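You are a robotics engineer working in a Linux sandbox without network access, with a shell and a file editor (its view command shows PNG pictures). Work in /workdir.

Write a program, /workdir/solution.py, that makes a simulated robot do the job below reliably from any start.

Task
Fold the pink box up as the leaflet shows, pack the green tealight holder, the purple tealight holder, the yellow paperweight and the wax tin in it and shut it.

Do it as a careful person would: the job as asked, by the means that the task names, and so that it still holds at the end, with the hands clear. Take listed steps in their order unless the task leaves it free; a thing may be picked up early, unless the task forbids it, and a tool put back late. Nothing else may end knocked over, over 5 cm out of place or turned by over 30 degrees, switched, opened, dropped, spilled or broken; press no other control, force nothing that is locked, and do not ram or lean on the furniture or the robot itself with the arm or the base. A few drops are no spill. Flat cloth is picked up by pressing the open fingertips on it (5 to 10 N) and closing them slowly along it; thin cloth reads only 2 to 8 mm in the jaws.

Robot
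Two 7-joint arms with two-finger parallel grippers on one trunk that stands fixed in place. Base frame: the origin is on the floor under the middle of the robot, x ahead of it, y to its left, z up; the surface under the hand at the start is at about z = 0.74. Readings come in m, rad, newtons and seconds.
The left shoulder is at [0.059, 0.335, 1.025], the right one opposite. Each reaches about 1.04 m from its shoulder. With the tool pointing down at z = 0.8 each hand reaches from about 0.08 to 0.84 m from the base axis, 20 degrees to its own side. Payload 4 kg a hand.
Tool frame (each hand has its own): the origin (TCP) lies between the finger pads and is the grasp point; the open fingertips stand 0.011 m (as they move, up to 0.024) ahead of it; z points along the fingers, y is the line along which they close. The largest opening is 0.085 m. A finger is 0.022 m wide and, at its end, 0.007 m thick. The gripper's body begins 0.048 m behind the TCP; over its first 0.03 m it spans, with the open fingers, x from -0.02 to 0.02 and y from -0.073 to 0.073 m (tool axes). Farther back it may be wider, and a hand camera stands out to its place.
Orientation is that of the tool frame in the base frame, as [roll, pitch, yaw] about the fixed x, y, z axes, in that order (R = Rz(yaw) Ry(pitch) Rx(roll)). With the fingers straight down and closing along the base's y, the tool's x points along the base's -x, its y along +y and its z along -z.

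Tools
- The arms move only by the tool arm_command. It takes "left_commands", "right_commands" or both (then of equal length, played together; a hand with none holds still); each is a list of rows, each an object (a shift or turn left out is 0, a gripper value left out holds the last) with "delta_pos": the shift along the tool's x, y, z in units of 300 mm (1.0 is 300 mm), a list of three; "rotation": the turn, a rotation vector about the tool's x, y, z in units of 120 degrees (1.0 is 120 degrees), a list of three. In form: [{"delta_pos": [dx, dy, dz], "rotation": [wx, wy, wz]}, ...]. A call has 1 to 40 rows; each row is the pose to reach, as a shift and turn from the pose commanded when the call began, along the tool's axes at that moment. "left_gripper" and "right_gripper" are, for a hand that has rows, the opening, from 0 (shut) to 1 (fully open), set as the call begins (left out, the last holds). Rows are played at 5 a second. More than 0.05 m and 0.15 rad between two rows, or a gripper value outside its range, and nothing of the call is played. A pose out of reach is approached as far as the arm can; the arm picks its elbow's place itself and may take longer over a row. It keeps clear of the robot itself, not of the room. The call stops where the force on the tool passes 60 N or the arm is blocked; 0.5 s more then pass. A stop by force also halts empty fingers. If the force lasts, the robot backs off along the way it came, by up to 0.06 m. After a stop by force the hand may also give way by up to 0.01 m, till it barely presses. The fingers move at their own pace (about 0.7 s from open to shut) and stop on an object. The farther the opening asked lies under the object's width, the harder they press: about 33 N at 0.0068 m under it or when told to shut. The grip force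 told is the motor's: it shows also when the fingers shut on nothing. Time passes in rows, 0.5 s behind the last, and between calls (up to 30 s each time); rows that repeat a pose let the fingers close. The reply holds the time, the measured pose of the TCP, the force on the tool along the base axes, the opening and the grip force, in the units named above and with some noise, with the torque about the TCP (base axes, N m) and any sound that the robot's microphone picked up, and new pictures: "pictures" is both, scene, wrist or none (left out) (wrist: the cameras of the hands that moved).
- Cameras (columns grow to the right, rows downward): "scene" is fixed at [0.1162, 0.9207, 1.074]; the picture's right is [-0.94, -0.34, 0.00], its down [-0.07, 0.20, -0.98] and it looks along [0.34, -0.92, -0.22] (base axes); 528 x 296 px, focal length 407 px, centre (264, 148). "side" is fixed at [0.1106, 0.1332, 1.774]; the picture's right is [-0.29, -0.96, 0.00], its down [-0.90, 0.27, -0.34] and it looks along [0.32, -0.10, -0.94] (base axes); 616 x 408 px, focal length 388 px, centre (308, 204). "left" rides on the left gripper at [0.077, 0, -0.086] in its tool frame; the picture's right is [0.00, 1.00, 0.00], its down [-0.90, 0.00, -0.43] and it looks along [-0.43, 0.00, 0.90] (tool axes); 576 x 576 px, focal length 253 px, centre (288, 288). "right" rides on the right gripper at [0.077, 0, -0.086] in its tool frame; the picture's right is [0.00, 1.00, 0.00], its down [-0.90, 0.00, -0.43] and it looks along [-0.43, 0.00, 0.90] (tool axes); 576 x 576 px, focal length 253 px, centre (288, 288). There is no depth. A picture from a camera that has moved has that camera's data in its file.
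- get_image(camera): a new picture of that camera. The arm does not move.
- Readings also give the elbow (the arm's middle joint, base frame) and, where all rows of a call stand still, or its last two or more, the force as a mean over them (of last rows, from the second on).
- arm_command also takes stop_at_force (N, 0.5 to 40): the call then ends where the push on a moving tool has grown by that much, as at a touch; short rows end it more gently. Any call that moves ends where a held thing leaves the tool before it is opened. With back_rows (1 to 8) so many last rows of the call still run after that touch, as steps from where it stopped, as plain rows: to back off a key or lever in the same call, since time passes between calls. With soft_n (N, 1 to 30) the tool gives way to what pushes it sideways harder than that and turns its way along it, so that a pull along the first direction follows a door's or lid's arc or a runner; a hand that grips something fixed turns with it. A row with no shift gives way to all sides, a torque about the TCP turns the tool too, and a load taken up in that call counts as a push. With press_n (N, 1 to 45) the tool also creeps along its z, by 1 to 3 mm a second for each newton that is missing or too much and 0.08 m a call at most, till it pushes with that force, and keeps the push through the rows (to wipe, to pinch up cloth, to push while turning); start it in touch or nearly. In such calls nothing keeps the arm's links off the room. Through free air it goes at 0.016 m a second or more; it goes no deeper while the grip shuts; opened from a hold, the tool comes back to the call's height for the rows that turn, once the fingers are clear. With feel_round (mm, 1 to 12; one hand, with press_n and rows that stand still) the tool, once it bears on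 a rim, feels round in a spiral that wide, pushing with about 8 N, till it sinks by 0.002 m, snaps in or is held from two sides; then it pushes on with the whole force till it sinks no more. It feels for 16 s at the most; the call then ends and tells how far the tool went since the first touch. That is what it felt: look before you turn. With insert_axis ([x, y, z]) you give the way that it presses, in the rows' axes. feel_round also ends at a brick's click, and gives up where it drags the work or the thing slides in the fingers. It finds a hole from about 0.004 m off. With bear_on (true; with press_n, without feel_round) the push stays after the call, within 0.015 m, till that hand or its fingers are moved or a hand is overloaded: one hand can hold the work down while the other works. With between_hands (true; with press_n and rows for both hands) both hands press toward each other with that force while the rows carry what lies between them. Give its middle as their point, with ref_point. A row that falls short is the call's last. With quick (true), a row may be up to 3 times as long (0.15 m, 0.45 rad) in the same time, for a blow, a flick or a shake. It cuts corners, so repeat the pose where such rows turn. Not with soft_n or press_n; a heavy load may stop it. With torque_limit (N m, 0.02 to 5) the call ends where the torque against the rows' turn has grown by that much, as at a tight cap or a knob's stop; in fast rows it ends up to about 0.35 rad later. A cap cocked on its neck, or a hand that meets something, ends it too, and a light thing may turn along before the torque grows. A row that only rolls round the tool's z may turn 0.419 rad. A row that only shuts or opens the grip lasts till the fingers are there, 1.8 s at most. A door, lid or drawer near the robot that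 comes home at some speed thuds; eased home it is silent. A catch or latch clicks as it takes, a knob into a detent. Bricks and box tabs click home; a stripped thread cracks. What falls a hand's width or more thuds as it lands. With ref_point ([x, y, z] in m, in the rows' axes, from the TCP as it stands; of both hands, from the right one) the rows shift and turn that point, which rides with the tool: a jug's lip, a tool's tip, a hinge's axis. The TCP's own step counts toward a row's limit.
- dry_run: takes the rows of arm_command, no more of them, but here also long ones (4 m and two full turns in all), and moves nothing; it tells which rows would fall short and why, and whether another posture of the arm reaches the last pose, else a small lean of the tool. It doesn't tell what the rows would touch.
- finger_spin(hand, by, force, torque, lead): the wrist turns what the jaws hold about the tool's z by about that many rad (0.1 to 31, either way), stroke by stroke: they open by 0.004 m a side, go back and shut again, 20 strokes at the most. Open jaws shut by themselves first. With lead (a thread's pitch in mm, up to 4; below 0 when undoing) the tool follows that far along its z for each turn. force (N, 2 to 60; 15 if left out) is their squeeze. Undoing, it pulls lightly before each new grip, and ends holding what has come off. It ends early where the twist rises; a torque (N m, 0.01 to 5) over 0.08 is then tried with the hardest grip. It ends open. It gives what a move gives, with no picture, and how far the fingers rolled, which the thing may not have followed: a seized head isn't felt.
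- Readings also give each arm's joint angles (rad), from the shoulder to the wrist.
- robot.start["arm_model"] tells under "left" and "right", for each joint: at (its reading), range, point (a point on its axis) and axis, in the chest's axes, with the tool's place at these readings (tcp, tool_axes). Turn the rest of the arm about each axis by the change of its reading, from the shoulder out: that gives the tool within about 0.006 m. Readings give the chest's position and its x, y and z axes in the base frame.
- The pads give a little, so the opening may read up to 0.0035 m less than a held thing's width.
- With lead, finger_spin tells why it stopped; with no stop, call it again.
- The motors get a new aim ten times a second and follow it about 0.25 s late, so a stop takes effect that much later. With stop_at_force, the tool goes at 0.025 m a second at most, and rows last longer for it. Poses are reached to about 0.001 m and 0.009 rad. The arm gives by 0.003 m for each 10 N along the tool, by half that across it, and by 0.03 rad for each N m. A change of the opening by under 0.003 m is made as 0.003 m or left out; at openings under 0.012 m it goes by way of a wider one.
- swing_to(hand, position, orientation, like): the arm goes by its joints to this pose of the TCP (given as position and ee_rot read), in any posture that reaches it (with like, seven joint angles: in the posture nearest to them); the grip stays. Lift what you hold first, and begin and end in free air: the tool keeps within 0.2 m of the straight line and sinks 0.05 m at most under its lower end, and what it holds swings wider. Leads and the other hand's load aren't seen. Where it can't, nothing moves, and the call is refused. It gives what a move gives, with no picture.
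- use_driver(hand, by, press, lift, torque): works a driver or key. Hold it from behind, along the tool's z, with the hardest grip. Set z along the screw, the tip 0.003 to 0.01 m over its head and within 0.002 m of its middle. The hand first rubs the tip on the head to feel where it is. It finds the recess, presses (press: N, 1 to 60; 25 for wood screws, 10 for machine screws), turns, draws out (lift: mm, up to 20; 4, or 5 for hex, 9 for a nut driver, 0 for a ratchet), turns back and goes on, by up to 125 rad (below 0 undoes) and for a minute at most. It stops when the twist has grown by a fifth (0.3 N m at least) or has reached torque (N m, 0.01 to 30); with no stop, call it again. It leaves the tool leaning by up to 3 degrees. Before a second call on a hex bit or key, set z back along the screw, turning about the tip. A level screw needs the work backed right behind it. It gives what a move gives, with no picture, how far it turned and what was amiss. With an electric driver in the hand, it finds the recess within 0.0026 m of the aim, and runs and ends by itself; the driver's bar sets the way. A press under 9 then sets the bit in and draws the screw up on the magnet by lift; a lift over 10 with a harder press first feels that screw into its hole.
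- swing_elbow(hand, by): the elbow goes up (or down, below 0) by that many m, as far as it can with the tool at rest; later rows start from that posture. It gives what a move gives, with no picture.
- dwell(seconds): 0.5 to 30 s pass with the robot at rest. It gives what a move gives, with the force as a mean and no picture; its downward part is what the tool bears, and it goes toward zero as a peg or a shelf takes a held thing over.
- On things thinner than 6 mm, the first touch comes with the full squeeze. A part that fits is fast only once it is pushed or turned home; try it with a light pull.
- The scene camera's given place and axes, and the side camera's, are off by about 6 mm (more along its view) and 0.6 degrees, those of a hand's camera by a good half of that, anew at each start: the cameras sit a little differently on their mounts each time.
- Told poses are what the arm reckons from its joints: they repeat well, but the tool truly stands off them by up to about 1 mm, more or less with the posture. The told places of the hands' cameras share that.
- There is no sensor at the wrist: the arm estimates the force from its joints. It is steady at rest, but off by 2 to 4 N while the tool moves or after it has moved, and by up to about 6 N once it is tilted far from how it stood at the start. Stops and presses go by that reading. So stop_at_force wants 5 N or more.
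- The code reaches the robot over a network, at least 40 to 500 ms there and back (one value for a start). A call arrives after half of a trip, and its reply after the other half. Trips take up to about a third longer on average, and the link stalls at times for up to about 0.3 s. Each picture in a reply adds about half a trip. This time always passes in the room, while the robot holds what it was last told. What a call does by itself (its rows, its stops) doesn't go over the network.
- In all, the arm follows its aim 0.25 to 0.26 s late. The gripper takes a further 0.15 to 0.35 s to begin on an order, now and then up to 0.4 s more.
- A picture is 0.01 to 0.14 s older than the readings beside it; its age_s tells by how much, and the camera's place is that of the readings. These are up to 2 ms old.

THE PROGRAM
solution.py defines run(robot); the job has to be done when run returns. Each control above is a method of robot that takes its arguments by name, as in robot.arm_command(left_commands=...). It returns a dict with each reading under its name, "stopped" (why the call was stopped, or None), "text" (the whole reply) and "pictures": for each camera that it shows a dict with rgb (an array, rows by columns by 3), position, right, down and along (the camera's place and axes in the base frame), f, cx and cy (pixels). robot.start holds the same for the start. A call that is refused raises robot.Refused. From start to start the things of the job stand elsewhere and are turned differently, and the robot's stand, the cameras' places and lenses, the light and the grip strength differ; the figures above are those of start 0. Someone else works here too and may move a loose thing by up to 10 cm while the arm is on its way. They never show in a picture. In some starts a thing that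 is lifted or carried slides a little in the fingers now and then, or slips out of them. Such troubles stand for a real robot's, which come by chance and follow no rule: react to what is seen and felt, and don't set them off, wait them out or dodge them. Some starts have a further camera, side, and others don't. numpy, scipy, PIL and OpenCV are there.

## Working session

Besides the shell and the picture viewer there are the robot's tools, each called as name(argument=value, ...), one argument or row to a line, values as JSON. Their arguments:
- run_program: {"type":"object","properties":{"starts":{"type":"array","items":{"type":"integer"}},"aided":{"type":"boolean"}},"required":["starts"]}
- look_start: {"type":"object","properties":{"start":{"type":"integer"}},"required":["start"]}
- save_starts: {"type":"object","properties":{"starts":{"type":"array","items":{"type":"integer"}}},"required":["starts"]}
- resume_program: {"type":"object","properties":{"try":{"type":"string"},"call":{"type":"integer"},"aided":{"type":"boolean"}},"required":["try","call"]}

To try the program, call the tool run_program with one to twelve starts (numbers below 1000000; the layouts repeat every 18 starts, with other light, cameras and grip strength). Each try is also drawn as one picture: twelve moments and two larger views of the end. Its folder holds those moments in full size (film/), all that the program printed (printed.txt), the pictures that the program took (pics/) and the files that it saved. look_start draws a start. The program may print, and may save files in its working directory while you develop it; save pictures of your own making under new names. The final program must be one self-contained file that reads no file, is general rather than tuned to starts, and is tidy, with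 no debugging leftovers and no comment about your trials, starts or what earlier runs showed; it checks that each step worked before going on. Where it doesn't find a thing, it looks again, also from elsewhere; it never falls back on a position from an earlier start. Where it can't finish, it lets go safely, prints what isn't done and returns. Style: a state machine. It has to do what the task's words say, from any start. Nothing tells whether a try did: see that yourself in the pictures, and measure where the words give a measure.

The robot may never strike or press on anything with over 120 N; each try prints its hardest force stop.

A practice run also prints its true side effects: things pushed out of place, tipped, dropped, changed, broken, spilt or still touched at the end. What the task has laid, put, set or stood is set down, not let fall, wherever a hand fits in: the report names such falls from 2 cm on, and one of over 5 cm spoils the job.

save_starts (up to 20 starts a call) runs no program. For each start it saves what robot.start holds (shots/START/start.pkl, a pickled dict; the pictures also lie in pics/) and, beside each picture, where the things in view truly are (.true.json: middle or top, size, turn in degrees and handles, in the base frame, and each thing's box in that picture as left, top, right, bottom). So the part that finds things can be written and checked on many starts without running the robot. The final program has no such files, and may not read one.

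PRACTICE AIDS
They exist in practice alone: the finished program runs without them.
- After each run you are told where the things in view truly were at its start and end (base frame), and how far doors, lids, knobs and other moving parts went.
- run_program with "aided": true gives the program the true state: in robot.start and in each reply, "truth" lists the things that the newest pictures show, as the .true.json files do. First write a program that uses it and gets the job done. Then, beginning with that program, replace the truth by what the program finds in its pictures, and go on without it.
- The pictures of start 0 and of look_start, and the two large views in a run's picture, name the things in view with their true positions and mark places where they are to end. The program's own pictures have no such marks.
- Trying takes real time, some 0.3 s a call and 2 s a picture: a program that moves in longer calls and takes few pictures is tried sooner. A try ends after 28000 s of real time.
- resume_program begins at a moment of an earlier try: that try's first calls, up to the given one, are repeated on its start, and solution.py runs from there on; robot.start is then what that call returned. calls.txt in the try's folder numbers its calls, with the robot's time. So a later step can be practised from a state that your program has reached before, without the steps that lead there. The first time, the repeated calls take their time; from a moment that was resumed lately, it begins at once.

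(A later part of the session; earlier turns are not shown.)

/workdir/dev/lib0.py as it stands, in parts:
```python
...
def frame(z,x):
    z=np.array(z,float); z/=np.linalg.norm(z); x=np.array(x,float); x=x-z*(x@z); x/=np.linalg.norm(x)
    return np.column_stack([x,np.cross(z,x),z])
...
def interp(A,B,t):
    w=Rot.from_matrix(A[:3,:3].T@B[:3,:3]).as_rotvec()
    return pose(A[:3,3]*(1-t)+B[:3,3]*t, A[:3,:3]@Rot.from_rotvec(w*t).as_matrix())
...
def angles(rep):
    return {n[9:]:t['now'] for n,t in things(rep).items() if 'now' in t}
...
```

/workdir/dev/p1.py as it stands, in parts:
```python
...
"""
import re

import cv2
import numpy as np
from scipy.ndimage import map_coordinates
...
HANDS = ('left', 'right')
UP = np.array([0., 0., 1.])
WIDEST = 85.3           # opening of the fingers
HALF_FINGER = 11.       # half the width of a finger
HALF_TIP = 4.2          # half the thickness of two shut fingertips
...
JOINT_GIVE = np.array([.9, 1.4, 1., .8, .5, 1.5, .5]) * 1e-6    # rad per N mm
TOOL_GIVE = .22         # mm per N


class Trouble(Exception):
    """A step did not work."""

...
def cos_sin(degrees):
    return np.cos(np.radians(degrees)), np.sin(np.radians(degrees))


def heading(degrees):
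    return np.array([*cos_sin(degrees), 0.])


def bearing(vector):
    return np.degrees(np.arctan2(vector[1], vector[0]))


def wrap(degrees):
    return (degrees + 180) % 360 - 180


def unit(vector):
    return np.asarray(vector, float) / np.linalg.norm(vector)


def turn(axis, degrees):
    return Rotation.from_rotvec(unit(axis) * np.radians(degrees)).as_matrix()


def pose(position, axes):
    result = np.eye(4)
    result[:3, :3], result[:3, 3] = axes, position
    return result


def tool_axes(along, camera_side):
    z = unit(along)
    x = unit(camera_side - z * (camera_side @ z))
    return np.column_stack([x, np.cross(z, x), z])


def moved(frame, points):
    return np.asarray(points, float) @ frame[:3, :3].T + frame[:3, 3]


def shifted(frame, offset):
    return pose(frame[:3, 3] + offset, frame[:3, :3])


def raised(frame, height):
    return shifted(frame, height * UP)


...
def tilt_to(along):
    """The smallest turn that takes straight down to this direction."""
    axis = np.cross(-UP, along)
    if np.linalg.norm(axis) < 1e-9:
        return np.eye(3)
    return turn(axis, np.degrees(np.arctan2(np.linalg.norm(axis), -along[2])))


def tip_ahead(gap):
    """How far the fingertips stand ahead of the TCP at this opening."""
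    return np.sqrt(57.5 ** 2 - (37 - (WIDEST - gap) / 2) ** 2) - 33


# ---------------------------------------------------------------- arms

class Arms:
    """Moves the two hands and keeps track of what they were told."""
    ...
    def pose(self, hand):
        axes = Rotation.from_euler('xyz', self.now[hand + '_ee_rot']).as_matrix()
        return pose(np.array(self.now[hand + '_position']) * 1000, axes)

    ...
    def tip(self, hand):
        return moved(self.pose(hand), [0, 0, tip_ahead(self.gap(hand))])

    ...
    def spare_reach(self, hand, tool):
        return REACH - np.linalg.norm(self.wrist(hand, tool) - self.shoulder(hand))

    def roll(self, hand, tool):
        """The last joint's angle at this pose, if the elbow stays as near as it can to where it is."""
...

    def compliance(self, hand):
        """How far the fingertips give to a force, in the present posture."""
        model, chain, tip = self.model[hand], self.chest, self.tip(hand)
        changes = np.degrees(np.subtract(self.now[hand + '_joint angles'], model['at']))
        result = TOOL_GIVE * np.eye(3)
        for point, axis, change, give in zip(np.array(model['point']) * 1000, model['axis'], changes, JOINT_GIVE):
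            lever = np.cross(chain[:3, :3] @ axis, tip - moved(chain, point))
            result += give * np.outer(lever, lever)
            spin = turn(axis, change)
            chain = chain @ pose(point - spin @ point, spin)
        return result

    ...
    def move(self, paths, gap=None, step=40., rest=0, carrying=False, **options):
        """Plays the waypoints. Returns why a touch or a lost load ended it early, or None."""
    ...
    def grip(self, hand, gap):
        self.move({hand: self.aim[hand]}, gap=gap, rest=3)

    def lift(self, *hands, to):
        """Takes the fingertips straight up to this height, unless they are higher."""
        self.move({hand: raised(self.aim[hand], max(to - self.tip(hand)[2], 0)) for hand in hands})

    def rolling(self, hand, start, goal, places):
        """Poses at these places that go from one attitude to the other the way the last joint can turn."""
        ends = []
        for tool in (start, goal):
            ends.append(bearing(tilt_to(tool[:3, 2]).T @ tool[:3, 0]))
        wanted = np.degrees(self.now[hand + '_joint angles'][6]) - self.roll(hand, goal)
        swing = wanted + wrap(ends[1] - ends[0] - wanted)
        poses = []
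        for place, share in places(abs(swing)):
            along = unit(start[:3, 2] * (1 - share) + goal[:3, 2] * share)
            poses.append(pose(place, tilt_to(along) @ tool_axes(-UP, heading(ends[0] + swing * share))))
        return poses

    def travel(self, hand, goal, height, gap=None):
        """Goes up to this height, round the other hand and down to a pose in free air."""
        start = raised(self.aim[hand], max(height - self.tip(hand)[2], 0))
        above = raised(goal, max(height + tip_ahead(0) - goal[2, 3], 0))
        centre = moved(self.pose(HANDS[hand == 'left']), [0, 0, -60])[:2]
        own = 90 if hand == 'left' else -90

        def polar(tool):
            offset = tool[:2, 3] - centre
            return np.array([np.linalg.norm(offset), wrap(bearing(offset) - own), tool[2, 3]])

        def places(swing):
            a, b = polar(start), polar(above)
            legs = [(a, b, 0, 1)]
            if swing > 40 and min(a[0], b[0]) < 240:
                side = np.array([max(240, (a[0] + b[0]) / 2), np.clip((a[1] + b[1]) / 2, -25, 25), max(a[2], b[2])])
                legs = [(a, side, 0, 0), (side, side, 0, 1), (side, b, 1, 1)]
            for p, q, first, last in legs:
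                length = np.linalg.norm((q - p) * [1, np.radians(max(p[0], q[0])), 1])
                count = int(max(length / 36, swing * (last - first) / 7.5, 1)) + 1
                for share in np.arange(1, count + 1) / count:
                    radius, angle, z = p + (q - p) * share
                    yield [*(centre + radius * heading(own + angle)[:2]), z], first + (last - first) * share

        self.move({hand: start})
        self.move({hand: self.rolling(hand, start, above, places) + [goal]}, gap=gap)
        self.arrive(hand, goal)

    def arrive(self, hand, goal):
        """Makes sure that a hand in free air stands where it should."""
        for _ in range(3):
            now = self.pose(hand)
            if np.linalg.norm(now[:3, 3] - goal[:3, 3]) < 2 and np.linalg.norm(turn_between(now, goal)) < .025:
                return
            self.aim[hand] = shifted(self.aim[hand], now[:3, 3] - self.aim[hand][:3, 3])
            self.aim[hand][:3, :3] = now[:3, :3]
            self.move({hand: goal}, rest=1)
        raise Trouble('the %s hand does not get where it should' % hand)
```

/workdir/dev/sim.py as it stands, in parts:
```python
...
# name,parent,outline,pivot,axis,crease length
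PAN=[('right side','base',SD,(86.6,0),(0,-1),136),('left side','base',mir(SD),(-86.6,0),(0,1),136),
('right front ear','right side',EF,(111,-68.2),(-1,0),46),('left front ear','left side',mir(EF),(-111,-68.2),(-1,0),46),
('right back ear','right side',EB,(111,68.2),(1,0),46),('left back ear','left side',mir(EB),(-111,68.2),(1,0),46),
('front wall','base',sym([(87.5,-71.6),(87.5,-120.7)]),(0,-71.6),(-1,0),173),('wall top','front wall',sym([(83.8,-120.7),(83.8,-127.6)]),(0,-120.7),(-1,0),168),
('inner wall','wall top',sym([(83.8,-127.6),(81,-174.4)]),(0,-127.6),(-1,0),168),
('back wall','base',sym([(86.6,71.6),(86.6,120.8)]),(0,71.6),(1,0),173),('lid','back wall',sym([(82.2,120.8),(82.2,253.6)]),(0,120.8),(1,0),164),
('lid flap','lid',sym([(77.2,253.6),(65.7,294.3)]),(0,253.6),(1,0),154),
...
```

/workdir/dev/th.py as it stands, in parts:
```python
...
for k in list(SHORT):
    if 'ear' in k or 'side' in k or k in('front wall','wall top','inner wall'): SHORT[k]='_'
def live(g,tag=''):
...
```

```bash
cd /workdir && python3 - <<'E'
s=open('dev/p1.py').read()
s=s.replace('''import re

import cv2''','''import re
from itertools import product

import cv2''')
s=s.replace('''TOOL_GIVE = .22         # mm per N
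''','''TOOL_GIVE = .22         # mm per N
HAND_BALLS = np.array([[0, 0, 8, 15], [0, 16, -25, 20], [0, -16, -25, 20], [0, 41, -62, 24], [0, -41, -62, 24],
                       [0, 0, -95, 42], [77, 0, -100, 30], [0, 0, -150, 48], [0, 0, -200, 48],
                       [0, 0, -250, 50], [0, 0, -300, 60]])     # middles and radii, in the tool's frame
''')
s=s.replace('''# ---------------------------------------------------------------- arms
''','''def fingertip(point, along, camera_side, gap=0.):
    """The tool pose that has the middle of the fingertips at this point."""
    axes = tool_axes(along, camera_side)
    return pose(point - axes[:, 2] * tip_ahead(gap), axes)


def slant(right=0., back=0.):
    """The way the fingers point when the hand leans by these angles toward x and y."""
    return unit([-np.tan(np.radians(right)), -np.tan(np.radians(back)), -1])


def clearance(tool, points, radii=0.):
    """The room between a hand and these balls."""
    distances = np.linalg.norm(moved(tool, HAND_BALLS[:, :3])[:, None] - points, axis=2)
    return np.min(distances - HAND_BALLS[:, 3:] - radii)


def other(hand):
    return HANDS[hand == 'left']


# ---------------------------------------------------------------- arms
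''')
s=s.replace('''    def compliance(self, hand):''','''    def margin(self, plan):
        """How far the poses of the hands stay from the limits of reach and roll and from each other."""
        margins = [25]
        for hand, tools in plan.items():
            margins += [min(self.spare_reach(hand, tool) + 20, 175 - abs(self.roll(hand, tool))) for tool in tools]
        for left, right in product(plan.get('left', []), plan.get('right', [])):
            margins.append(clearance(left, moved(right, HAND_BALLS[:, :3]), HAND_BALLS[:, 3]))
        return min(margins)

    def choose(self, plan, *options):
        """The first combination of the options whose plan has the best margin."""
        return max(product(*options), key=lambda choice: self.margin(plan(*choice)))

    def compliance(self, hand):''')
s=s.replace("moved(self.pose(HANDS[hand == 'left']), [0, 0, -60])","moved(self.pose(other(hand)), [0, 0, -60])")
open('dev/p1.py','w').write(s)
E
cat > dev/p3.py <<'E'


# ---------------------------------------------------------------- the job

class Section:
    """Poses of a shut finger in the upright plane across a crease that lies on the table."""

    def __init__(self, box, hinge, outward, length, camera_inward, tilt=0.):
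        self.frame = box @ pose([*hinge, 0], turn(UP, outward))
        self.length, self.camera = length, 1 if camera_inward else -1
        self.tilt = turn([1, 0, 0], tilt)

    def finger(self, out, up, lean=0.):
        """The lower edge of the finger's inner side stands this far out from the crease and this high."""
        c, s = cos_sin(lean)
        along, face = self.tilt @ [-s, 0, -c], self.tilt @ [-c, 0, s]
        edge = np.array([out, 0, up + HALF_TIP * abs(self.tilt[2, 1])])
        return self.frame @ fingertip(edge - HALF_FINGER * face, along, self.camera * face)

    def place_of(self, tool):
        """How far out and how high an upright finger stands."""
        tips = [moved(np.linalg.inv(self.frame) @ t, [0, 0, tip_ahead(0)]) for t in (tool, self.finger(0, 0))]
        return (tips[0] - tips[1])[[0, 2]]

    def behind(self, angle):
        """The finger lies against the outer face of the panel at this angle."""
        lean = np.interp(angle, [30, 90, 130, 160], [0, 15, 15, 10])
        steep = angle >= 90 - lean
        radius = self.length - np.interp(angle, [120, 160], [10, 3]) * steep
        c, s = cos_sin(angle)
        place = np.array([radius * c + HALF_CARD * s, HALF_CARD + radius * s - HALF_CARD * c])
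        return self.finger(*(place - (not steep) * 10 * np.array(cos_sin(lean))[::-1]), lean)

    def extent(self, peak):
        return [self.finger(self.length + 8, 0), self.finger(self.length + 8, 80), self.behind(peak)]


def ear_point(angle, out, high):
    """Distance from the box's middle and height of a point on a folded ear, with the side at this angle."""
    c, s = cos_sin(angle)
    return SIDE_HINGE + high * c - out * s, HALF_CARD + high * s + out * c


def lid_point(wall, lid, along, inside=0.):
    """y and z of a point on the lid, with the back wall and the lid at these angles."""
    (c, s), (c2, s2) = cos_sin(wall), cos_sin(wall + lid)
    return np.array([END_HINGE + WALL * c + along * c2 - inside * s2, HALF_CARD + WALL * s + along * s2 + inside * c2])


def flap_point(slope, flap, along):
    """y and z of a point on the outside of the flap, with the back wall up and the lid this far open."""
    c, s = cos_sin(180 - slope + flap)
    return lid_point(90, 90 - slope, LID) + along * np.array([c, s]) + HALF_CARD * np.array([s, -c])


class Job:
    def __init__(self, robot):
        self.arms = Arms(robot)
        self.eyes = Eyes(self.arms)
        self.pressing = {}
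        self.packed = {}

    # ------------------------------------------------------------ places

    def at(self, point, along=-UP, camera=-90, gap=0.):
        """A tool pose from the fingertips' place, their direction and the camera's side in the box frame."""
        return self.eyes.box @ fingertip(np.array(point, float), along, heading(camera), gap)

    def resting(self, point, along=-UP, camera=-90):
        """The pose of a shut finger whose lowest corner touches at this point's height."""
        tool = self.at(point, along, camera)
        return raised(tool, HALF_FINGER * abs(tool[2, 0]) + HALF_TIP * abs(tool[2, 1]))

    def height(self, z):
        return self.eyes.box[2, 3] + z

    def side(self, hand):
        """+1 for the hand on the box's right, -1 for the one on its left."""
        return 1 if (self.eyes.box[1, 0] > 0) == (hand == 'left') else -1

    def outward(self, hand):
        return 90 - 90 * self.side(hand)

    def panel(self, hand, name):
        return ('right ' if self.side(hand) > 0 else 'left ') + name

    # ------------------------------------------------------------ small moves

    def approach(self, hand, goal, gap=0., height=90):
        """Goes over the pose that goal() gives, looks at the box from there and corrects the place."""
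        for _ in range(3):
            tool = goal()
            hover = raised(tool, max(self.height(height) + tip_ahead(gap) - tool[2, 3], 0))
            self.arms.travel(hand, hover, self.height(height), gap)
            self.eyes.track(hand)
            if np.linalg.norm(goal()[:3, 3] - tool[:3, 3]) < 12:
                self.arms.move({hand: shifted(hover, goal()[:3, 3] - tool[:3, 3])})
                return
        raise Trouble('the box does not stay where it is')

    def bear(self, hand, tool, force):
        """Presses down at this pose, and checks that something is there."""
        self.arms.move({hand: raised(tool, 6)})
        self.pressing[hand] = tool
        self.arms.move({hand: self.arms.pushing(hand, tool, -force * UP)}, step=5, rest=1)
        sunk = tool[2, 3] - self.arms.pose(hand)[2, 3]
        if not -4 < sunk < 3 + force / 15:
            raise Trouble('the %s hand finds no hold at the expected height' % hand)

    def hold(self, hand, point, along, camera, force=38):
        self.approach(hand, lambda: self.resting(point, along, camera))
        self.bear(hand, self.resting(point, along, camera), force)

    def let_go(self, *hands):
        """Eases off without dragging the box."""
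        paths = {hand: [self.arms.pose(hand), raised(self.arms.pose(hand), 6)]
                 for hand in hands if self.pressing.pop(hand, None) is not None}
        if paths:
            self.arms.move(paths, step=8)

    def retreat(self, *hands, height=110):
        """Takes the hands up and out to their own sides."""
        self.let_go(*hands)
        self.arms.lift(*hands, to=self.height(height))
        x, y = self.eyes.box[:2, 3]
        places = {hand: [np.clip(x, 380, 480), y + (250 if hand == 'left' else -250), self.height(height + 40)]
                  for hand in hands}
        self.arms.move({hand: pose(places[hand], self.arms.upright(hand)) for hand in hands})

    def stands(self, hand, name, low, high):
        """Looks at a crease and checks its angle."""
        angle = self.eyes.measure(hand, name, (low + high) / 2)
        if not low <= angle <= high:
            raise Trouble('the %s stands at %.0f degrees' % (name, angle))

    def crimp(self, hand, section, angles):
        """Lifts a flat panel: the finger pushes hard on its edge and takes that along the arc."""
        arms, length = self.arms, section.length

        def arc(angle, force):
            c, s = cos_sin(angle)
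            push = np.interp(angle, [20, 50, 105], [force, 8, 4]) * section.frame[:3, :3] @ [-c, 0, -.7 * s]
            return arms.pushing(hand, section.finger(length * c, length * s - 1.5), push)

        for force in (17, 21, 25):
            arms.move({hand: [section.finger(length + 7, 60), section.finger(length + 7, 5)]})
            arms.move({hand: section.finger(length + 7, -4)}, step=4, rest=1)
            floor = section.place_of(arms.pose(hand))[1]
            arms.move({hand: [section.finger(out, floor - 1) for out in (length + 7, length - 6)]}, step=4, rest=1)
            edge = section.place_of(arms.pose(hand))[0] - length
            if abs(floor) > 3.2 or abs(edge) > 4.5:
                raise Trouble('the finger does not find the edge of the card')
            section.frame = shifted(section.frame, section.frame[:3, :3] @ [edge, 0, floor])
            arms.move({hand: arc(0, force)}, step=4)
            arms.move({hand: [arc(angle, force) for angle in [*np.arange(1.5, 24, 1.5), *np.arange(24, 40, 2.5)]]})
            if np.linalg.norm(arms.push(hand)) > 3:
                arms.move({hand: [arc(angle, force) for angle in angles]})
                return
        raise Trouble('the finger slips off the edge of the card')

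    def lift_panel(self, hand, section, top):
        """Creases a flat panel as far as this angle and leaves it."""
        self.crimp(hand, section, [*np.arange(42, top + 1, 3), top - 10, top - 20])
        length, (c, s) = section.length, cos_sin(top - 25)
        places = [((length + 6) * c, (length + 3) * s), (length + 6, length + 10), (length + 10, 90)]
        self.arms.move({hand: [section.finger(*place) for place in places]})

    def fold_panel(self, hand, section, name, peak):
        """Lifts a flat panel, goes under it and bends it far over, so that it springs back about upright."""
        length = section.length
        if self.eyes.creases[name] < 15:
            self.crimp(hand, section, [*np.arange(42, 61, 3), 45])
            self.eyes.creases[name] = 26
            places = [(length - 5, .57 * length), (length + 4, .4 * length)]
        else:
            places = [(length + 7, 60)]
        path = [section.finger(*place) for place in places + [(length + 3, 6)]]
        self.arms.move({hand: path + [section.behind(angle) for angle in np.arange(20, peak + 1, 5)]}, rest=1)
        self.eyes.creases[name] = rest = .57 * peak - 9
        path = [section.behind(angle) for angle in np.arange(peak - 10, rest - 3, -10)]
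        self.arms.move({hand: path + [section.finger(30, 70), section.finger(length + 7, 90)]})

    # ------------------------------------------------------------ states

    def survey(self):
        self.eyes.survey()
        self.retreat(*HANDS)

    def fold_side(self, hand):
        side, name = self.side(hand), self.panel(hand, 'side')
        spot, along = (-side * 40, -35, CARD), slant(-side * 15)

        def section(inward):
            return Section(self.eyes.box, (side * SIDE_HINGE, 30), self.outward(hand), WALL, inward)

        def plan(inward, camera):
            return {hand: section(inward).extent(140), other(hand): [self.at(spot, along, camera)]}

        inward, camera = self.arms.choose(plan, (True, False), (-90, self.outward(other(hand)), 90))
        self.hold(other(hand), spot, along, camera)
        self.approach(hand, lambda: section(inward).finger(WALL + 7, 0))
        self.fold_panel(hand, section(inward), name, 140)
        self.stands(hand, name, 55, 85)
        self.retreat(*HANDS)

    def ear_path(self, hand, end, camera):
        """Poses of the open hand whose outer finger sweeps an ear in, and where it then pinches ear and side."""
        side = self.side(hand)
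        hinge, inward, outward = np.array([[side * SIDE_HINGE, end * EAR_HINGE], [-side, 0], [0, end]])
        corners = np.array([(0, 11), (0, -11), (7.5, 11), (7.5, -11), (13.5, 7.5), (13.5, -7.5)]) @ [inward, outward]
        path = []
        for angle in (-25, *range(-10, 131, 10)):
            c, s = cos_sin(angle)
            along, behind = c * outward + s * inward, s * outward - c * inward
            touching = np.average(corners, axis=0, weights=np.exp(-corners @ behind / 2))
            finger = hinge + (42 - touching @ along) * along + (HALF_CARD - min(corners @ behind)) * behind
            path.append(finger - inward * (np.interp(angle, [0, 130], [10, 3]) + 25))
        path.append(hinge + 6.5 * inward - 27 * outward)
        return [self.at((*place, 27), -UP, camera, 50) for place in path]

    def fold_ears(self, hand):
        arms, side = self.arms, self.side(hand)
        spot, along = (-side * 40, -10, CARD), slant(-side * 15)

        def plan(camera, holder_camera):
            return {hand: [tool for end in (-1, 1) for tool in self.ear_path(hand, end, camera)[::3]],
                    other(hand): [self.at(spot, along, holder_camera)]}

        camera, holder_camera = arms.choose(plan, (-90, 90), (-90, self.outward(other(hand)), 90))
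        self.hold(other(hand), spot, along, holder_camera)
        for end, name in ((-1, self.panel(hand, 'front ear')), (1, self.panel(hand, 'back ear'))):
            if self.eyes.creases[name] > 75:
                continue
            self.approach(hand, lambda: self.ear_path(hand, end, camera)[0], gap=50)
            path = self.ear_path(hand, end, camera)
            arms.move({hand: path}, rest=1)
            arms.grip(hand, 16)
            arms.grip(hand, 50)
            arms.move({hand: path[-2:8:-1] + [raised(path[9], 70)]})
            self.stands(hand, name, 75, 105)
        self.retreat(*HANDS)

    def front_section(self, hand, tilt):
        side = self.side(hand)
        return Section(self.eyes.box, (side * 1.5 * tilt, -124), -90, 50, False, -side * tilt)

    def hook_path(self, hand):
        """The shut finger goes under the inner wall, lifts the front wall with it and rolls it over."""
        places = [(-192, 3), (-177, 3), (-171, 22), (-156, 45), (-126, 66), (-96, 74), (-73, 72), (-59, 66),
                  (-45, 58), (-31, 53), (-27, 47), (-29, 38), (-33, 30)]
        return [self.at((self.side(hand) * 32, y, z), slant(self.side(hand) * 12)) for y, z in places]

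    def stand_path(self, hand):
        """The open hand draws its own side upright by the back ear and ends on top of both back ears."""
        places = [ear_point(angle, 41.9, 44.6) for angle in range(70, 91, 5)]
        return [self.at((self.side(hand) * (x - 44.7), 69.5, z), slant(0, 6), 90, WIDEST) for x, z in places]

    def pincher(self, hand, y, gap, rock=0.):
        along = turn([1, 0, 0], rock) @ slant(self.side(hand) * 12)
        return self.at((self.side(hand) * 55, y, 10), along, self.outward(hand), gap)

    def lock_front(self):
        arms, spot, along = self.arms, (0, 20, CARD), slant(0, 8)

        def plan(hand, tilt):
            return {hand: self.front_section(hand, tilt).extent(75) + self.hook_path(hand)[:4],
                    other(hand): [self.at(spot, along, 90)]}

        hand, tilt = arms.choose(plan, HANDS, (0, 10, 20))
        helper, side = other(hand), self.side(hand)
        self.hold(helper, spot, along, 90)
        self.approach(hand, lambda: self.front_section(hand, tilt).finger(57, 0))
        if self.eyes.creases['wall top'] < 12:
            self.lift_panel(hand, self.front_section(hand, tilt), 75)
            self.stands(hand, 'wall top', 12, 45)

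        places = [ear_point(angle, 39.6, 47.4) for angle in range(70, 91, 5)]
        path = [self.at((side * x, -69.5, z)) for x, z in places]
        arms.move({hand: [raised(path[0], 25), raised(path[0], 4)]})
        arms.move({hand: path + [raised(path[-1], -5)]}, step=8)
        self.let_go(helper)
        path = self.stand_path(helper)
        arms.lift(helper, to=self.height(100))
        arms.move({helper: [raised(path[0], 25), raised(path[0], 4)]}, gap=WIDEST)
        arms.move({helper: path + [raised(path[-1], -11)]}, step=8)
        self.pressing[helper] = path[-1]
        self.eyes.creases.update({'left side': 91, 'right side': 91})
        arms.lift(hand, to=self.height(85))
        self.approach(hand, lambda: self.hook_path(hand)[0])
        path = self.hook_path(hand)
        arms.move({hand: raised(path[0], 5)})
        arms.move({hand: path}, step=8)
        self.eyes.creases.update({'front wall': 90, 'wall top': 90, 'inner wall': 40})
        self.seat_tabs(helper)
        self.retreat(*HANDS)

    def seat_tabs(self, hand):
        """Pinches the double wall and rocks it till the tabs have slid over the floor into their slots."""
        arms, side = self.arms, self.side(hand)
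        self.let_go(hand)
        arms.lift(hand, to=self.height(105))
        start, goal = self.at((side * 110, 60, 110), -UP, 90, 62), raised(self.pincher(hand, -52, 62), 80)
        arms.move({hand: start}, gap=62)
        arms.move({hand: arms.rolling(hand, start, self.at((side * 130, 30, 110), -UP, self.outward(hand), 62))})
        arms.move({hand: goal})
        arms.move({hand: self.pincher(hand, -52, 62)}, step=20)
        for y, gap in ((-54, 44), (-59, 30), (-64, 18)):
            arms.move({hand: self.pincher(hand, y, gap)}, gap=gap, step=4, rest=2)
        for attempt in range(3):
            arms.move({hand: self.pincher(hand, -66, 15)}, gap=0, rest=4)
            for rock in (6, 11, -5):
                if arms.gap(hand) > 12:
                    arms.move({hand: self.pincher(hand, -66, 15, rock)}, rest=1)
            seated = arms.gap(hand) < 12
            arms.move({hand: self.pincher(hand, -66, 25)}, gap=25, rest=3)
            if seated:
                self.eyes.creases.update({'wall top': 80, 'inner wall': 100})
                return
            if attempt == 0:
                self.retreat(other(hand))
        raise Trouble('the tabs do not go into their slots')

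    def press_tabs(self):
        spot = (0, -68, WALL + CARD)
        hand, camera = self.arms.choose(lambda h, c: {h: [self.at(spot, -UP, c)]}, HANDS, (90, -90))
        self.hold(hand, spot, -UP, camera, 26)
        self.let_go(hand)
        self.arms.lift(hand, to=self.height(100))
        self.eyes.creases.update({'wall top': 90, 'inner wall': 90})
        self.stands(hand, 'front wall', 82, 98)
        if self.arms.clicks == 0:
            raise Trouble('the tabs did not click')
        self.retreat(hand)

    def draw_nearer(self):
        """Pulls the box along its own length, over ground that the blank covered, till the lid is in reach."""
        arms = self.arms
        wings = [arms.spare_reach(hand, self.at((self.side(hand) * 142, 205, 0))) for hand in HANDS]
        flap = max(arms.spare_reach(hand, self.at((self.side(hand) * 20, 313, 0))) for hand in HANDS)
        way = min(20 - 1.15 * min(*wings, flap), 100)
        if way < 15 or self.eyes.box[0, 1] < 0:
            return
        hand, camera = arms.choose(lambda h, c: {h: [self.at((0, y, 32), -UP, c) for y in (-40, -52 - way)]},
                                   HANDS, (90, -90))
        self.approach(hand, lambda: self.at((0, -40, 32), -UP, camera))
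        arms.move({hand: self.at((0, -40, 32), -UP, camera)})
        arms.move({hand: [self.at((0, y, 32), -UP, camera) for y in (-52 - way, -44 - way)]}, step=8)
        self.eyes.box = shifted(self.eyes.box, -way * self.eyes.box[:3, 1])
        arms.lift(hand, to=self.height(110))
        self.eyes.track(hand)
        self.retreat(hand)

    def fold_wing(self, hand):
        side, name = self.side(hand), self.panel(hand, 'wing')
        things = moved(np.linalg.inv(self.eyes.box), self.eyes.places())
        y = max((205, 215, 195, 225, 185), key=lambda y: min(60, *np.hypot(*(things[:, :2] - (side * 141, y)).T)))
        spot, along = (-side * 30, y - 45, CARD), slant(-side * 10, -12)

        def section(inward):
            return Section(self.eyes.box, (side * LID_HALF, y), self.outward(hand), WING, inward)

        def plan(inward, camera):
            return {hand: section(inward).extent(175), other(hand): [self.at(spot, along, camera)]}

        inward, camera = self.arms.choose(plan, (True, False), (self.outward(other(hand)), -90, 90))
        self.hold(other(hand), spot, along, camera)
        self.approach(hand, lambda: section(inward).finger(WING + 7, 0))
        self.fold_panel(hand, section(inward), name, 175)
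        self.stands(hand, name, 84, 110)
        self.retreat(*HANDS)

    def fold_flap(self):
        def section(hand, tilt):
            side = self.side(hand)
            return Section(self.eyes.box, (side * 20, END_HINGE + WALL + LID), 90, FLAP, True, side * tilt)

        def stance(hand, camera):
            side = -self.side(hand)
            return (side * 25, 145, CARD), slant(side * 15, -15), 90 + side * camera

        def plan(tilt, camera, hand):
            return {hand: section(hand, tilt).extent(105), other(hand): [self.at(*stance(hand, camera))]}

        tilt, camera, hand = self.arms.choose(plan, (0, 10, 20), (-90, -135, -180), HANDS)
        self.hold(other(hand), *stance(hand, camera))
        self.approach(hand, lambda: section(hand, tilt).finger(FLAP + 7, 0))
        self.lift_panel(hand, section(hand, tilt), 114)
        self.stands(hand, 'flap', 42, 70)
        self.retreat(*HANDS)

    def raise_back(self):
        """Takes the lid by its flap and draws it up taut, so that the back wall's own crease gives."""
        arms = self.arms

        def stance(hand, camera):
            side = -self.side(hand)
            return (side * 42, -20, CARD), slant(side * 25), 90 + side * camera

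        def pinching(hand, camera, angle, lean):
            c, s = cos_sin(lean)
            y, z = lid_point(angle, 0, LID + .7) + 14 * np.array([-s, c])
            return self.at((self.side(hand) * 30, y, z), slant(0, -lean), camera, CARD)

        def plan(hand, camera, holder_camera):
            return {hand: [pinching(hand, camera, angle, 5 + angle / 3) for angle in (0, 45, 90)],
                    other(hand): [self.at(*stance(hand, holder_camera))]}

        hand, camera, holder_camera = arms.choose(plan, HANDS, (0, 180), (-90, 90))
        self.hold(other(hand), *stance(hand, holder_camera))

        def astride(y):
            return self.at((self.side(hand) * 30, y, 16), slant(0, -5), camera, 50)

        self.approach(hand, lambda: astride(268), gap=50)
        arms.move({hand: astride(268)})
        arms.move({hand: astride(250)}, step=10)
        arms.move({hand: pinching(hand, camera, 0, 5)}, gap=0, step=2, rest=3)
        if not 1 < arms.gap(hand) < 6:
            raise Trouble('the flap is not between the fingers')
        up = [pinching(hand, camera, angle, 5 + angle / 3) for angle in range(0, 91, 3)]
        down = [pinching(hand, camera, angle, np.interp(angle, [48, 90], [15, 35])) for angle in range(87, 47, -3)]
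        arms.move({hand: up + down})
        arms.grip(hand, 34)
        arms.move({hand: shifted(down[-1], -70 * down[-1][:3, 2])})
        self.stands(hand, 'back wall', 25, 55)
        self.retreat(*HANDS)

    def pack(self, name):
        arms, eyes, thing = self.arms, self.eyes, THINGS[name]
        hand, tool = self.reach_for(name)
        arms.move({hand: tool}, step=25)
        arms.move({hand: tool}, gap=thing.width - 8, rest=5)
        if abs(arms.gap(hand) - thing.width) > 5:
            arms.grip(hand, thing.width + 20)
            raise Trouble('the %s is not between the fingers' % name)

        def slot(z, camera):
            return self.at((*thing.slot, z), -UP, camera, thing.width)

        def carry(path):
            if arms.move({hand: path}, step=25, carrying=True) or arms.gap(hand) < thing.width - 5:
                raise Trouble('the %s slipped out of the fingers' % name)

        camera, = arms.choose(lambda c: {hand: [slot(GRIP, c), slot(75, c)]}, (-90, 90))
        x, y, _ = moved(np.linalg.inv(eyes.box), tool[:3, 3])
        carry([raised(tool, 36)])
        beside = self.at((np.sign(x) * 165, np.clip(y, -100, 0), GRIP + 36), -UP, camera, thing.width)
        if abs(x) < 140:
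            beside[:2, 3] = tool[:2, 3]
        carry([pose(beside[:3, 3], tool[:3, :3])])
        carry(arms.rolling(hand, arms.aim[hand], beside))
        carry([raised(beside, 28), slot(GRIP + 64, camera)])
        eyes.track(hand)
        carry([slot(GRIP + 64, camera), slot(CARD + GRIP + 12, camera)])
        arms.move({hand: slot(CARD + GRIP - 3, camera)}, step=3, rest=1)
        arms.move({hand: arms.pose(hand)})
        arms.grip(hand, thing.width + 5)
        arms.lift(hand, to=self.height(100))
        self.check_packed(hand, name)
        self.retreat(hand)

    def reach_for(self, name):
        """Brings the nearer hand over a thing, open and turned to fit. Returns the hand and the pose to grip at."""
        arms, eyes, thing = self.arms, self.eyes, THINGS[name]
        for _ in range(4):
            place, flats = eyes.things[name]
            hand = 'left' if place[1] > eyes.box[1, 3] else 'right'

            def grasp(azimuth):
                point = np.array([*eyes.things[name][0][:2], self.height(GRIP)])
                return fingertip(point, -UP, heading(azimuth), thing.width)

            def merit(azimuth):
                tool = grasp(azimuth)
                room = min(clearance(tool, eyes.card_points()), eyes.finger_room(name, azimuth + 90))
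                return min(arms.margin({hand: [tool]}), room) - abs(wrap(azimuth - bearing(arms.aim[hand][:, 0]))) / 60

            azimuth = max(np.arange(0, 360, 15) if flats is None else flats + 90 + np.arange(0, 360, 60), key=merit)
            tool = grasp(azimuth)
            arms.travel(hand, raised(tool, 60), self.height(75), thing.width + 20)
            eyes.find(hand, name)
            found, flats = eyes.things[name]
            askew = 0 if flats is None else (flats + 120 - azimuth) % 60 - 30
            if np.linalg.norm(found[:2] - place[:2]) < 6 and abs(askew) < 8:
                arms.move({hand: raised(grasp(azimuth + askew), 30)})
                return hand, grasp(azimuth + askew)
        raise Trouble('the %s does not stay where it is' % name)

    def check_packed(self, hand, name):
        self.eyes.find(hand, name)
        x, y, _ = moved(np.linalg.inv(self.eyes.box), self.eyes.things[name][0])
        if abs(x) > 52 or not -33 < y < 38:
            raise Trouble('the %s does not lie in the box' % name)

    def shut_lid(self):
        arms, eyes = self.arms, self.eyes

        def stance(hand, camera):
            side = -self.side(hand)
            return (side * 55, -62, WALL + CARD), slant(side * 15, -20), 90 + side * camera

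        def finger(hand, y, z):
            return self.at((self.side(hand) * 5, y, z), slant(self.side(hand) * 15))

        def plan(hand, camera):
            return {hand: [finger(hand, *lid_point(90, lid, LID)) for lid in (-50, 0, 50)],
                    other(hand): [self.at(*stance(hand, camera))]}

        hand, camera = arms.choose(plan, HANDS, (-180, -135, -110, -90))
        helper, side = other(hand), self.side(hand)
        self.hold(helper, *stance(hand, camera), 18)

        def pulling(place):
            return finger(hand, place[0] + HALF_FINGER, place[1])

        def pushing(place):
            return finger(hand, place[0] - HALF_FINGER, place[1])

        def behind(angle, off=0.):
            return pulling(lid_point(angle, 0, LID, -HALF_CARD) + (off, -16))

        start = eyes.creases['back wall'] + eyes.creases['lid'] * .73
        self.approach(hand, lambda: behind(start, 22), height=lid_point(start, 0, LID)[1] + 70)
        arms.move({hand: behind(start, 22)})
        arms.move({hand: [behind(angle) for angle in np.arange(start - 5, 90, 2.5)]}, step=10)
        flap, corner = eyes.creases['flap'] + 8, lid_point(90, 50, LID)
        path = [pulling(lid_point(90, lid, 120, -HALF_CARD)) for lid in range(5, 51, 5)]
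        arms.move({hand: path + [pulling(corner + (0, 2))]})
        arms.move({hand: [pushing(corner + (0, HALF_CARD)), pushing(flap_point(40, flap, 22))]}, step=8)
        self.fence(helper)
        path = [flap_point(slope, flap, 22) for slope in (35, 30, 25)]
        path += [flap_point(25, angle, 22) for angle in np.linspace(flap + 7, 104, 5)]
        path += [flap_point(slope, 104 - max(16 - slope, 0) / 2, 22) for slope in (22, 19, 16, 14, 12)]
        arms.move({hand: [pushing(place) for place in path]})
        z = lid_point(90, 78, LID)[1]
        arms.move({hand: [finger(hand, *place) for place in ((-83, 58), (-83, z + 15), (-48, z + 15))]}, step=10)
        arms.move({hand: [finger(hand, -48, z), finger(hand, -48, WALL + CARD - 1)]}, step=6, rest=1)
        eyes.creases.update({'back wall': 90, 'lid': 90, 'flap': 90})
        arms.move({hand: raised(arms.aim[hand], 60), helper: shifted(arms.aim[helper], 16 * eyes.box[:3, 1])})
        self.retreat(*HANDS)

    def fence(self, hand):
        """Takes the holding hand round the box and stands its open fingers behind the back wall."""
        arms, side = self.arms, self.side(hand)

        def fingers(x, y, z, camera):
            return self.at((side * x, y, z), slant(side * 15), camera, 70)

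        camera, = arms.choose(lambda c: {hand: [fingers(0, 84, 24, c), fingers(200, 100, 85, c)]}, (90, -90))
        self.let_go(hand)
        tool = raised(arms.aim[hand], 15)
        arms.move({hand: [tool, shifted(tool, self.eyes.box[:3, :3] @ [side * 160, -10, 15])]})
        arms.move({hand: arms.rolling(hand, arms.aim[hand], fingers(230, 0, 85, camera))}, gap=70)
        places = [(200, 140, 85), (0, 150, 60), (0, 110, 24)]
        arms.move({hand: [fingers(*place, camera) for place in places]})
        arms.move({hand: fingers(0, 84, 24, camera)}, step=8)

    def inspect(self):
        self.eyes.inspect()


STATES = [
    ('find the box and the things', Job.survey),
    ('fold up one side', lambda job: job.fold_side('left')),
    ('fold up the other side', lambda job: job.fold_side('right')),
    ('fold in two ears', lambda job: job.fold_ears('right')),
    ('fold in the other two ears', lambda job: job.fold_ears('left')),
    ('roll the front wall over the ears', Job.lock_front),
    ('press the tabs home', Job.press_tabs),
    ('bring the lid within reach', Job.draw_nearer),
    ('fold one wing', lambda job: job.fold_wing('left')),
    ('fold the other wing', lambda job: job.fold_wing('right')),
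    ('fold the flap', Job.fold_flap),
    ('raise the back wall', Job.raise_back),
    *[('pack the ' + name, lambda job, name=name: job.pack(name)) for name in THINGS],
    ('shut the lid', Job.shut_lid),
    ('see that the box is shut', Job.inspect),
]
E
cat > dev/p2a.py <<'E'


# ---------------------------------------------------------------- the box and the things

CARD, HALF_CARD = 3., 1.5
SIDE_HINGE, END_HINGE, EAR_HINGE = 86.6, 71.6, 68.2
WALL, LID, LID_HALF, WING, FLAP = 49.2, 132.8, 82.2, 41., 40.7
GRIP = 7.               # fingertips over the foot of a thing

Thing = namedtuple('Thing', 'width height slot')
THINGS = {
    'green tealight holder': Thing(52, 22, (33, 28)),
    'purple tealight holder': Thing(52, 22, (33, -26)),
    'yellow paperweight': Thing(48, 18, (-35, -23)),
    'wax tin': Thing(46, 18, (-35, 31)),
}

# name: parent, outline in the flat blank, a point on the crease, the crease's direction
PANELS = {
    'floor': (None, [(86.6, -71.6), (86.6, 71.6), (-86.6, 71.6), (-86.6, -71.6)], (0, 0), (1, 0)),
    'front wall': ('floor', [(87.5, -120.7), (87.5, -71.6), (-87.5, -71.6), (-87.5, -120.7)], (0, -71.6), (-1, 0)),
    'wall top': ('front wall', [(83.6, -127.6), (83.6, -120.7), (-83.6, -120.7), (-83.6, -127.6)],
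                 (0, -120.7), (-1, 0)),
    'inner wall': ('wall top', [(80.6, -174), (83.5, -127.6), (-83.5, -127.6), (-80.6, -174)], (0, -127.6), (-1, 0)),
    'back wall': ('floor', [(86.6, 71.6), (86.6, 120.8), (-86.6, 120.8), (-86.6, 71.6)], (0, 71.6), (1, 0)),
    'lid': ('back wall', [(82.2, 120.8), (82.2, 253.6), (-82.2, 253.6), (-82.2, 120.8)], (0, 120.8), (1, 0)),
    'flap': ('lid', [(76.8, 253.6), (65.4, 293.9), (-65.4, 293.9), (-76.8, 253.6)], (0, 253.6), (1, 0)),
    'right tab': ('inner wall', [(62, -177), (64, -174), (33, -174), (35, -177)], (0, -174), (-1, 0)),
    'right side': ('floor', [(135.3, -68.2), (135.3, 68.2), (86.6, 68.2), (86.6, -68.2)], (86.6, 0), (0, -1)),
    'right front ear': ('right side', [(123.6, -127.9), (133.6, -107.5), (133.6, -68.2), (88.5, -68.2),
                                       (88.5, -127.9)], (0, -68.2), (-1, 0)),
    'right back ear': ('right side', [(133.6, 68.2), (133.6, 104), (123.6, 124.8), (88.5, 124.8), (88.5, 68.2)],
                       (0, 68.2), (1, 0)),
    'right wing': ('lid', [(82.2, 127), (90, 129), (100, 135.5), (111, 149), (122.8, 174), (122.8, 231.5),
                           (82.2, 246.9)], (82.2, 0), (0, -1)),
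}
PANELS.update({
    name.replace('right', 'left'): (parent.replace('right', 'left'), [(-x, y) for x, y in outline[::-1]],
                                    (-point[0], point[1]), (axis[0], -axis[1]))
    for name, (parent, outline, point, axis) in PANELS.items() if name.startswith('right')})


def panel_frames(creases):
    """For each panel, what takes its points from the flat blank to the folded box."""
    frames = {None: np.eye(4)}
    for name, (parent, _, point, axis) in PANELS.items():
        spin, point = turn([*axis, 0], creases[name]), np.array([*point, HALF_CARD])
        frames[name] = frames[parent] @ pose(point - spin @ point, spin)
    return frames
E
python3 - <<'E'
s=open('/workdir/dev/p1.py').read()
s=s.replace('from itertools import product','from collections import namedtuple\nfrom itertools import product')
old=s[s.index('    def rolling(self'):s.index('    def travel(self')]
new='''    def upright(self, hand):
        """The hand's attitude with its lean taken out."""
        axes = self.aim[hand][:3, :3]
        return tilt_to(axes[:, 2]).T @ axes

    def swing(self, hand, goal):
        """The turn about the vertical that leads to this attitude the way the last joint allows."""
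        change = bearing(tilt_to(goal[:3, 2]).T @ goal[:3, 0]) - bearing(self.upright(hand)[:, 0])
        wanted = np.degrees(self.now[hand + '_joint angles'][6]) - self.roll(hand, goal)
        return wanted + wrap(change - wanted)

    def turning(self, hand, goal, places):
        """Poses at these places, each given with the share of the turn to the goal's attitude made by then."""
        swing, start = self.swing(hand, goal), self.aim[hand][:3, 2]
        return [pose(place, tilt_to(unit(start + (goal[:3, 2] - start) * share)) @ turn(UP, swing * share)
                     @ self.upright(hand)) for place, share in places]

    def straight(self, hand, goal):
        """Poses along the straight line to the goal."""
        start = self.aim[hand][:3, 3]
        shares = np.linspace(0, 1, int(abs(self.swing(hand, goal)) / 7.5) + 2)[1:]
        return self.turning(hand, goal, [(start + (goal[:3, 3] - start) * share, share) for share in shares])

'''
s=s.replace(old,new)
old=s[s.index('    def travel(self'):s.index('    def arrive(self')]
new='''    def travel(self, hand, goal, height, gap=None):
        """Goes up to this height, round the other hand and down to a pose in free air."""
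        if self.tip(hand)[2] < height - 5:
            self.lift(hand, to=height)
        above = raised(goal, max(height + tip_ahead(0) - goal[2, 3], 0))
        centre, own = moved(self.pose(other(hand)), [0, 0, -60])[:2], 90 if hand == 'left' else -90
        a, b = (np.array([np.linalg.norm(tool[:2, 3] - centre), wrap(bearing(tool[:2, 3] - centre) - own), tool[2, 3]])
                for tool in (self.aim[hand], above))
        swing, legs, places = abs(self.swing(hand, goal)), [(a, b, 0, 1)], []
        if swing > 30 and b[0] < 240:
            aside = a if a[0] > 230 else np.array([240, np.clip(a[1], -25, 25), max(a[2], b[2])])
            legs = [(a, aside, 0, 0), (aside, aside, 0, 1), (aside, b, 1, 1)]
        for p, q, first, last in legs:
            length = np.linalg.norm((q - p) * [1, np.radians(max(p[0], q[0])), 1])
            count = int(max(length / 36, swing * (last - first) / 7.5)) + 1
            for share in np.arange(1, count + 1) / count:
                radius, angle, z = p + (q - p) * share
                places.append(([*(centre + radius * heading(own + angle)[:2]), z], first + (last - first) * share))
        self.move({hand: self.turning(hand, goal, places) + [goal]}, gap=gap)
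        self.arrive(hand, goal)

'''
s=s.replace(old,new)
s=s.replace('''            self.aim[hand] = shifted(self.aim[hand], now[:3, 3] - self.aim[hand][:3, 3])
            self.aim[hand][:3, :3] = now[:3, :3]
            self.move({hand: goal}, rest=1)
''','''            self.move({hand: goal}, rest=2)
''')
open('/workdir/dev/p1.py','w').write(s)
s=open('/workdir/dev/p3.py').read()
s=s.replace("arms.rolling(hand, start, self.at(","arms.straight(hand, self.at(").replace("arms.rolling(hand, arms.aim[hand], ","arms.straight(hand, ")
open('/workdir/dev/p3.py','w').write(s)
E
grep -h "^   !" runs/0*/log.txt | sed 's/[0-9.-]\+/N/g' | sort | uniq -c | sort -rn | cut -c1-260 | head
```

```text
     10    ! stopped in row N (right hand): the force on the tool changed by as much as was asked; the commanded pose now lies on the row's line, as far along as the tool got
      6    ! stopped in row N (left hand): the held thing left the tool; the commanded pose is now the measured one
      5    ! stopped in row N (left hand): the force on the tool changed by as much as was asked; the commanded pose now lies on the row's line, as far along as the tool got
      4    ! left hand out of reach, approached as far as the arm can: row N (row N: joint N at its end (N is at the shoulder); short by N m and N rad)
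      3    ! stopped in row N (right hand): the held thing left the tool; the commanded pose is now the measured one
      1    ! heard: click, click
```

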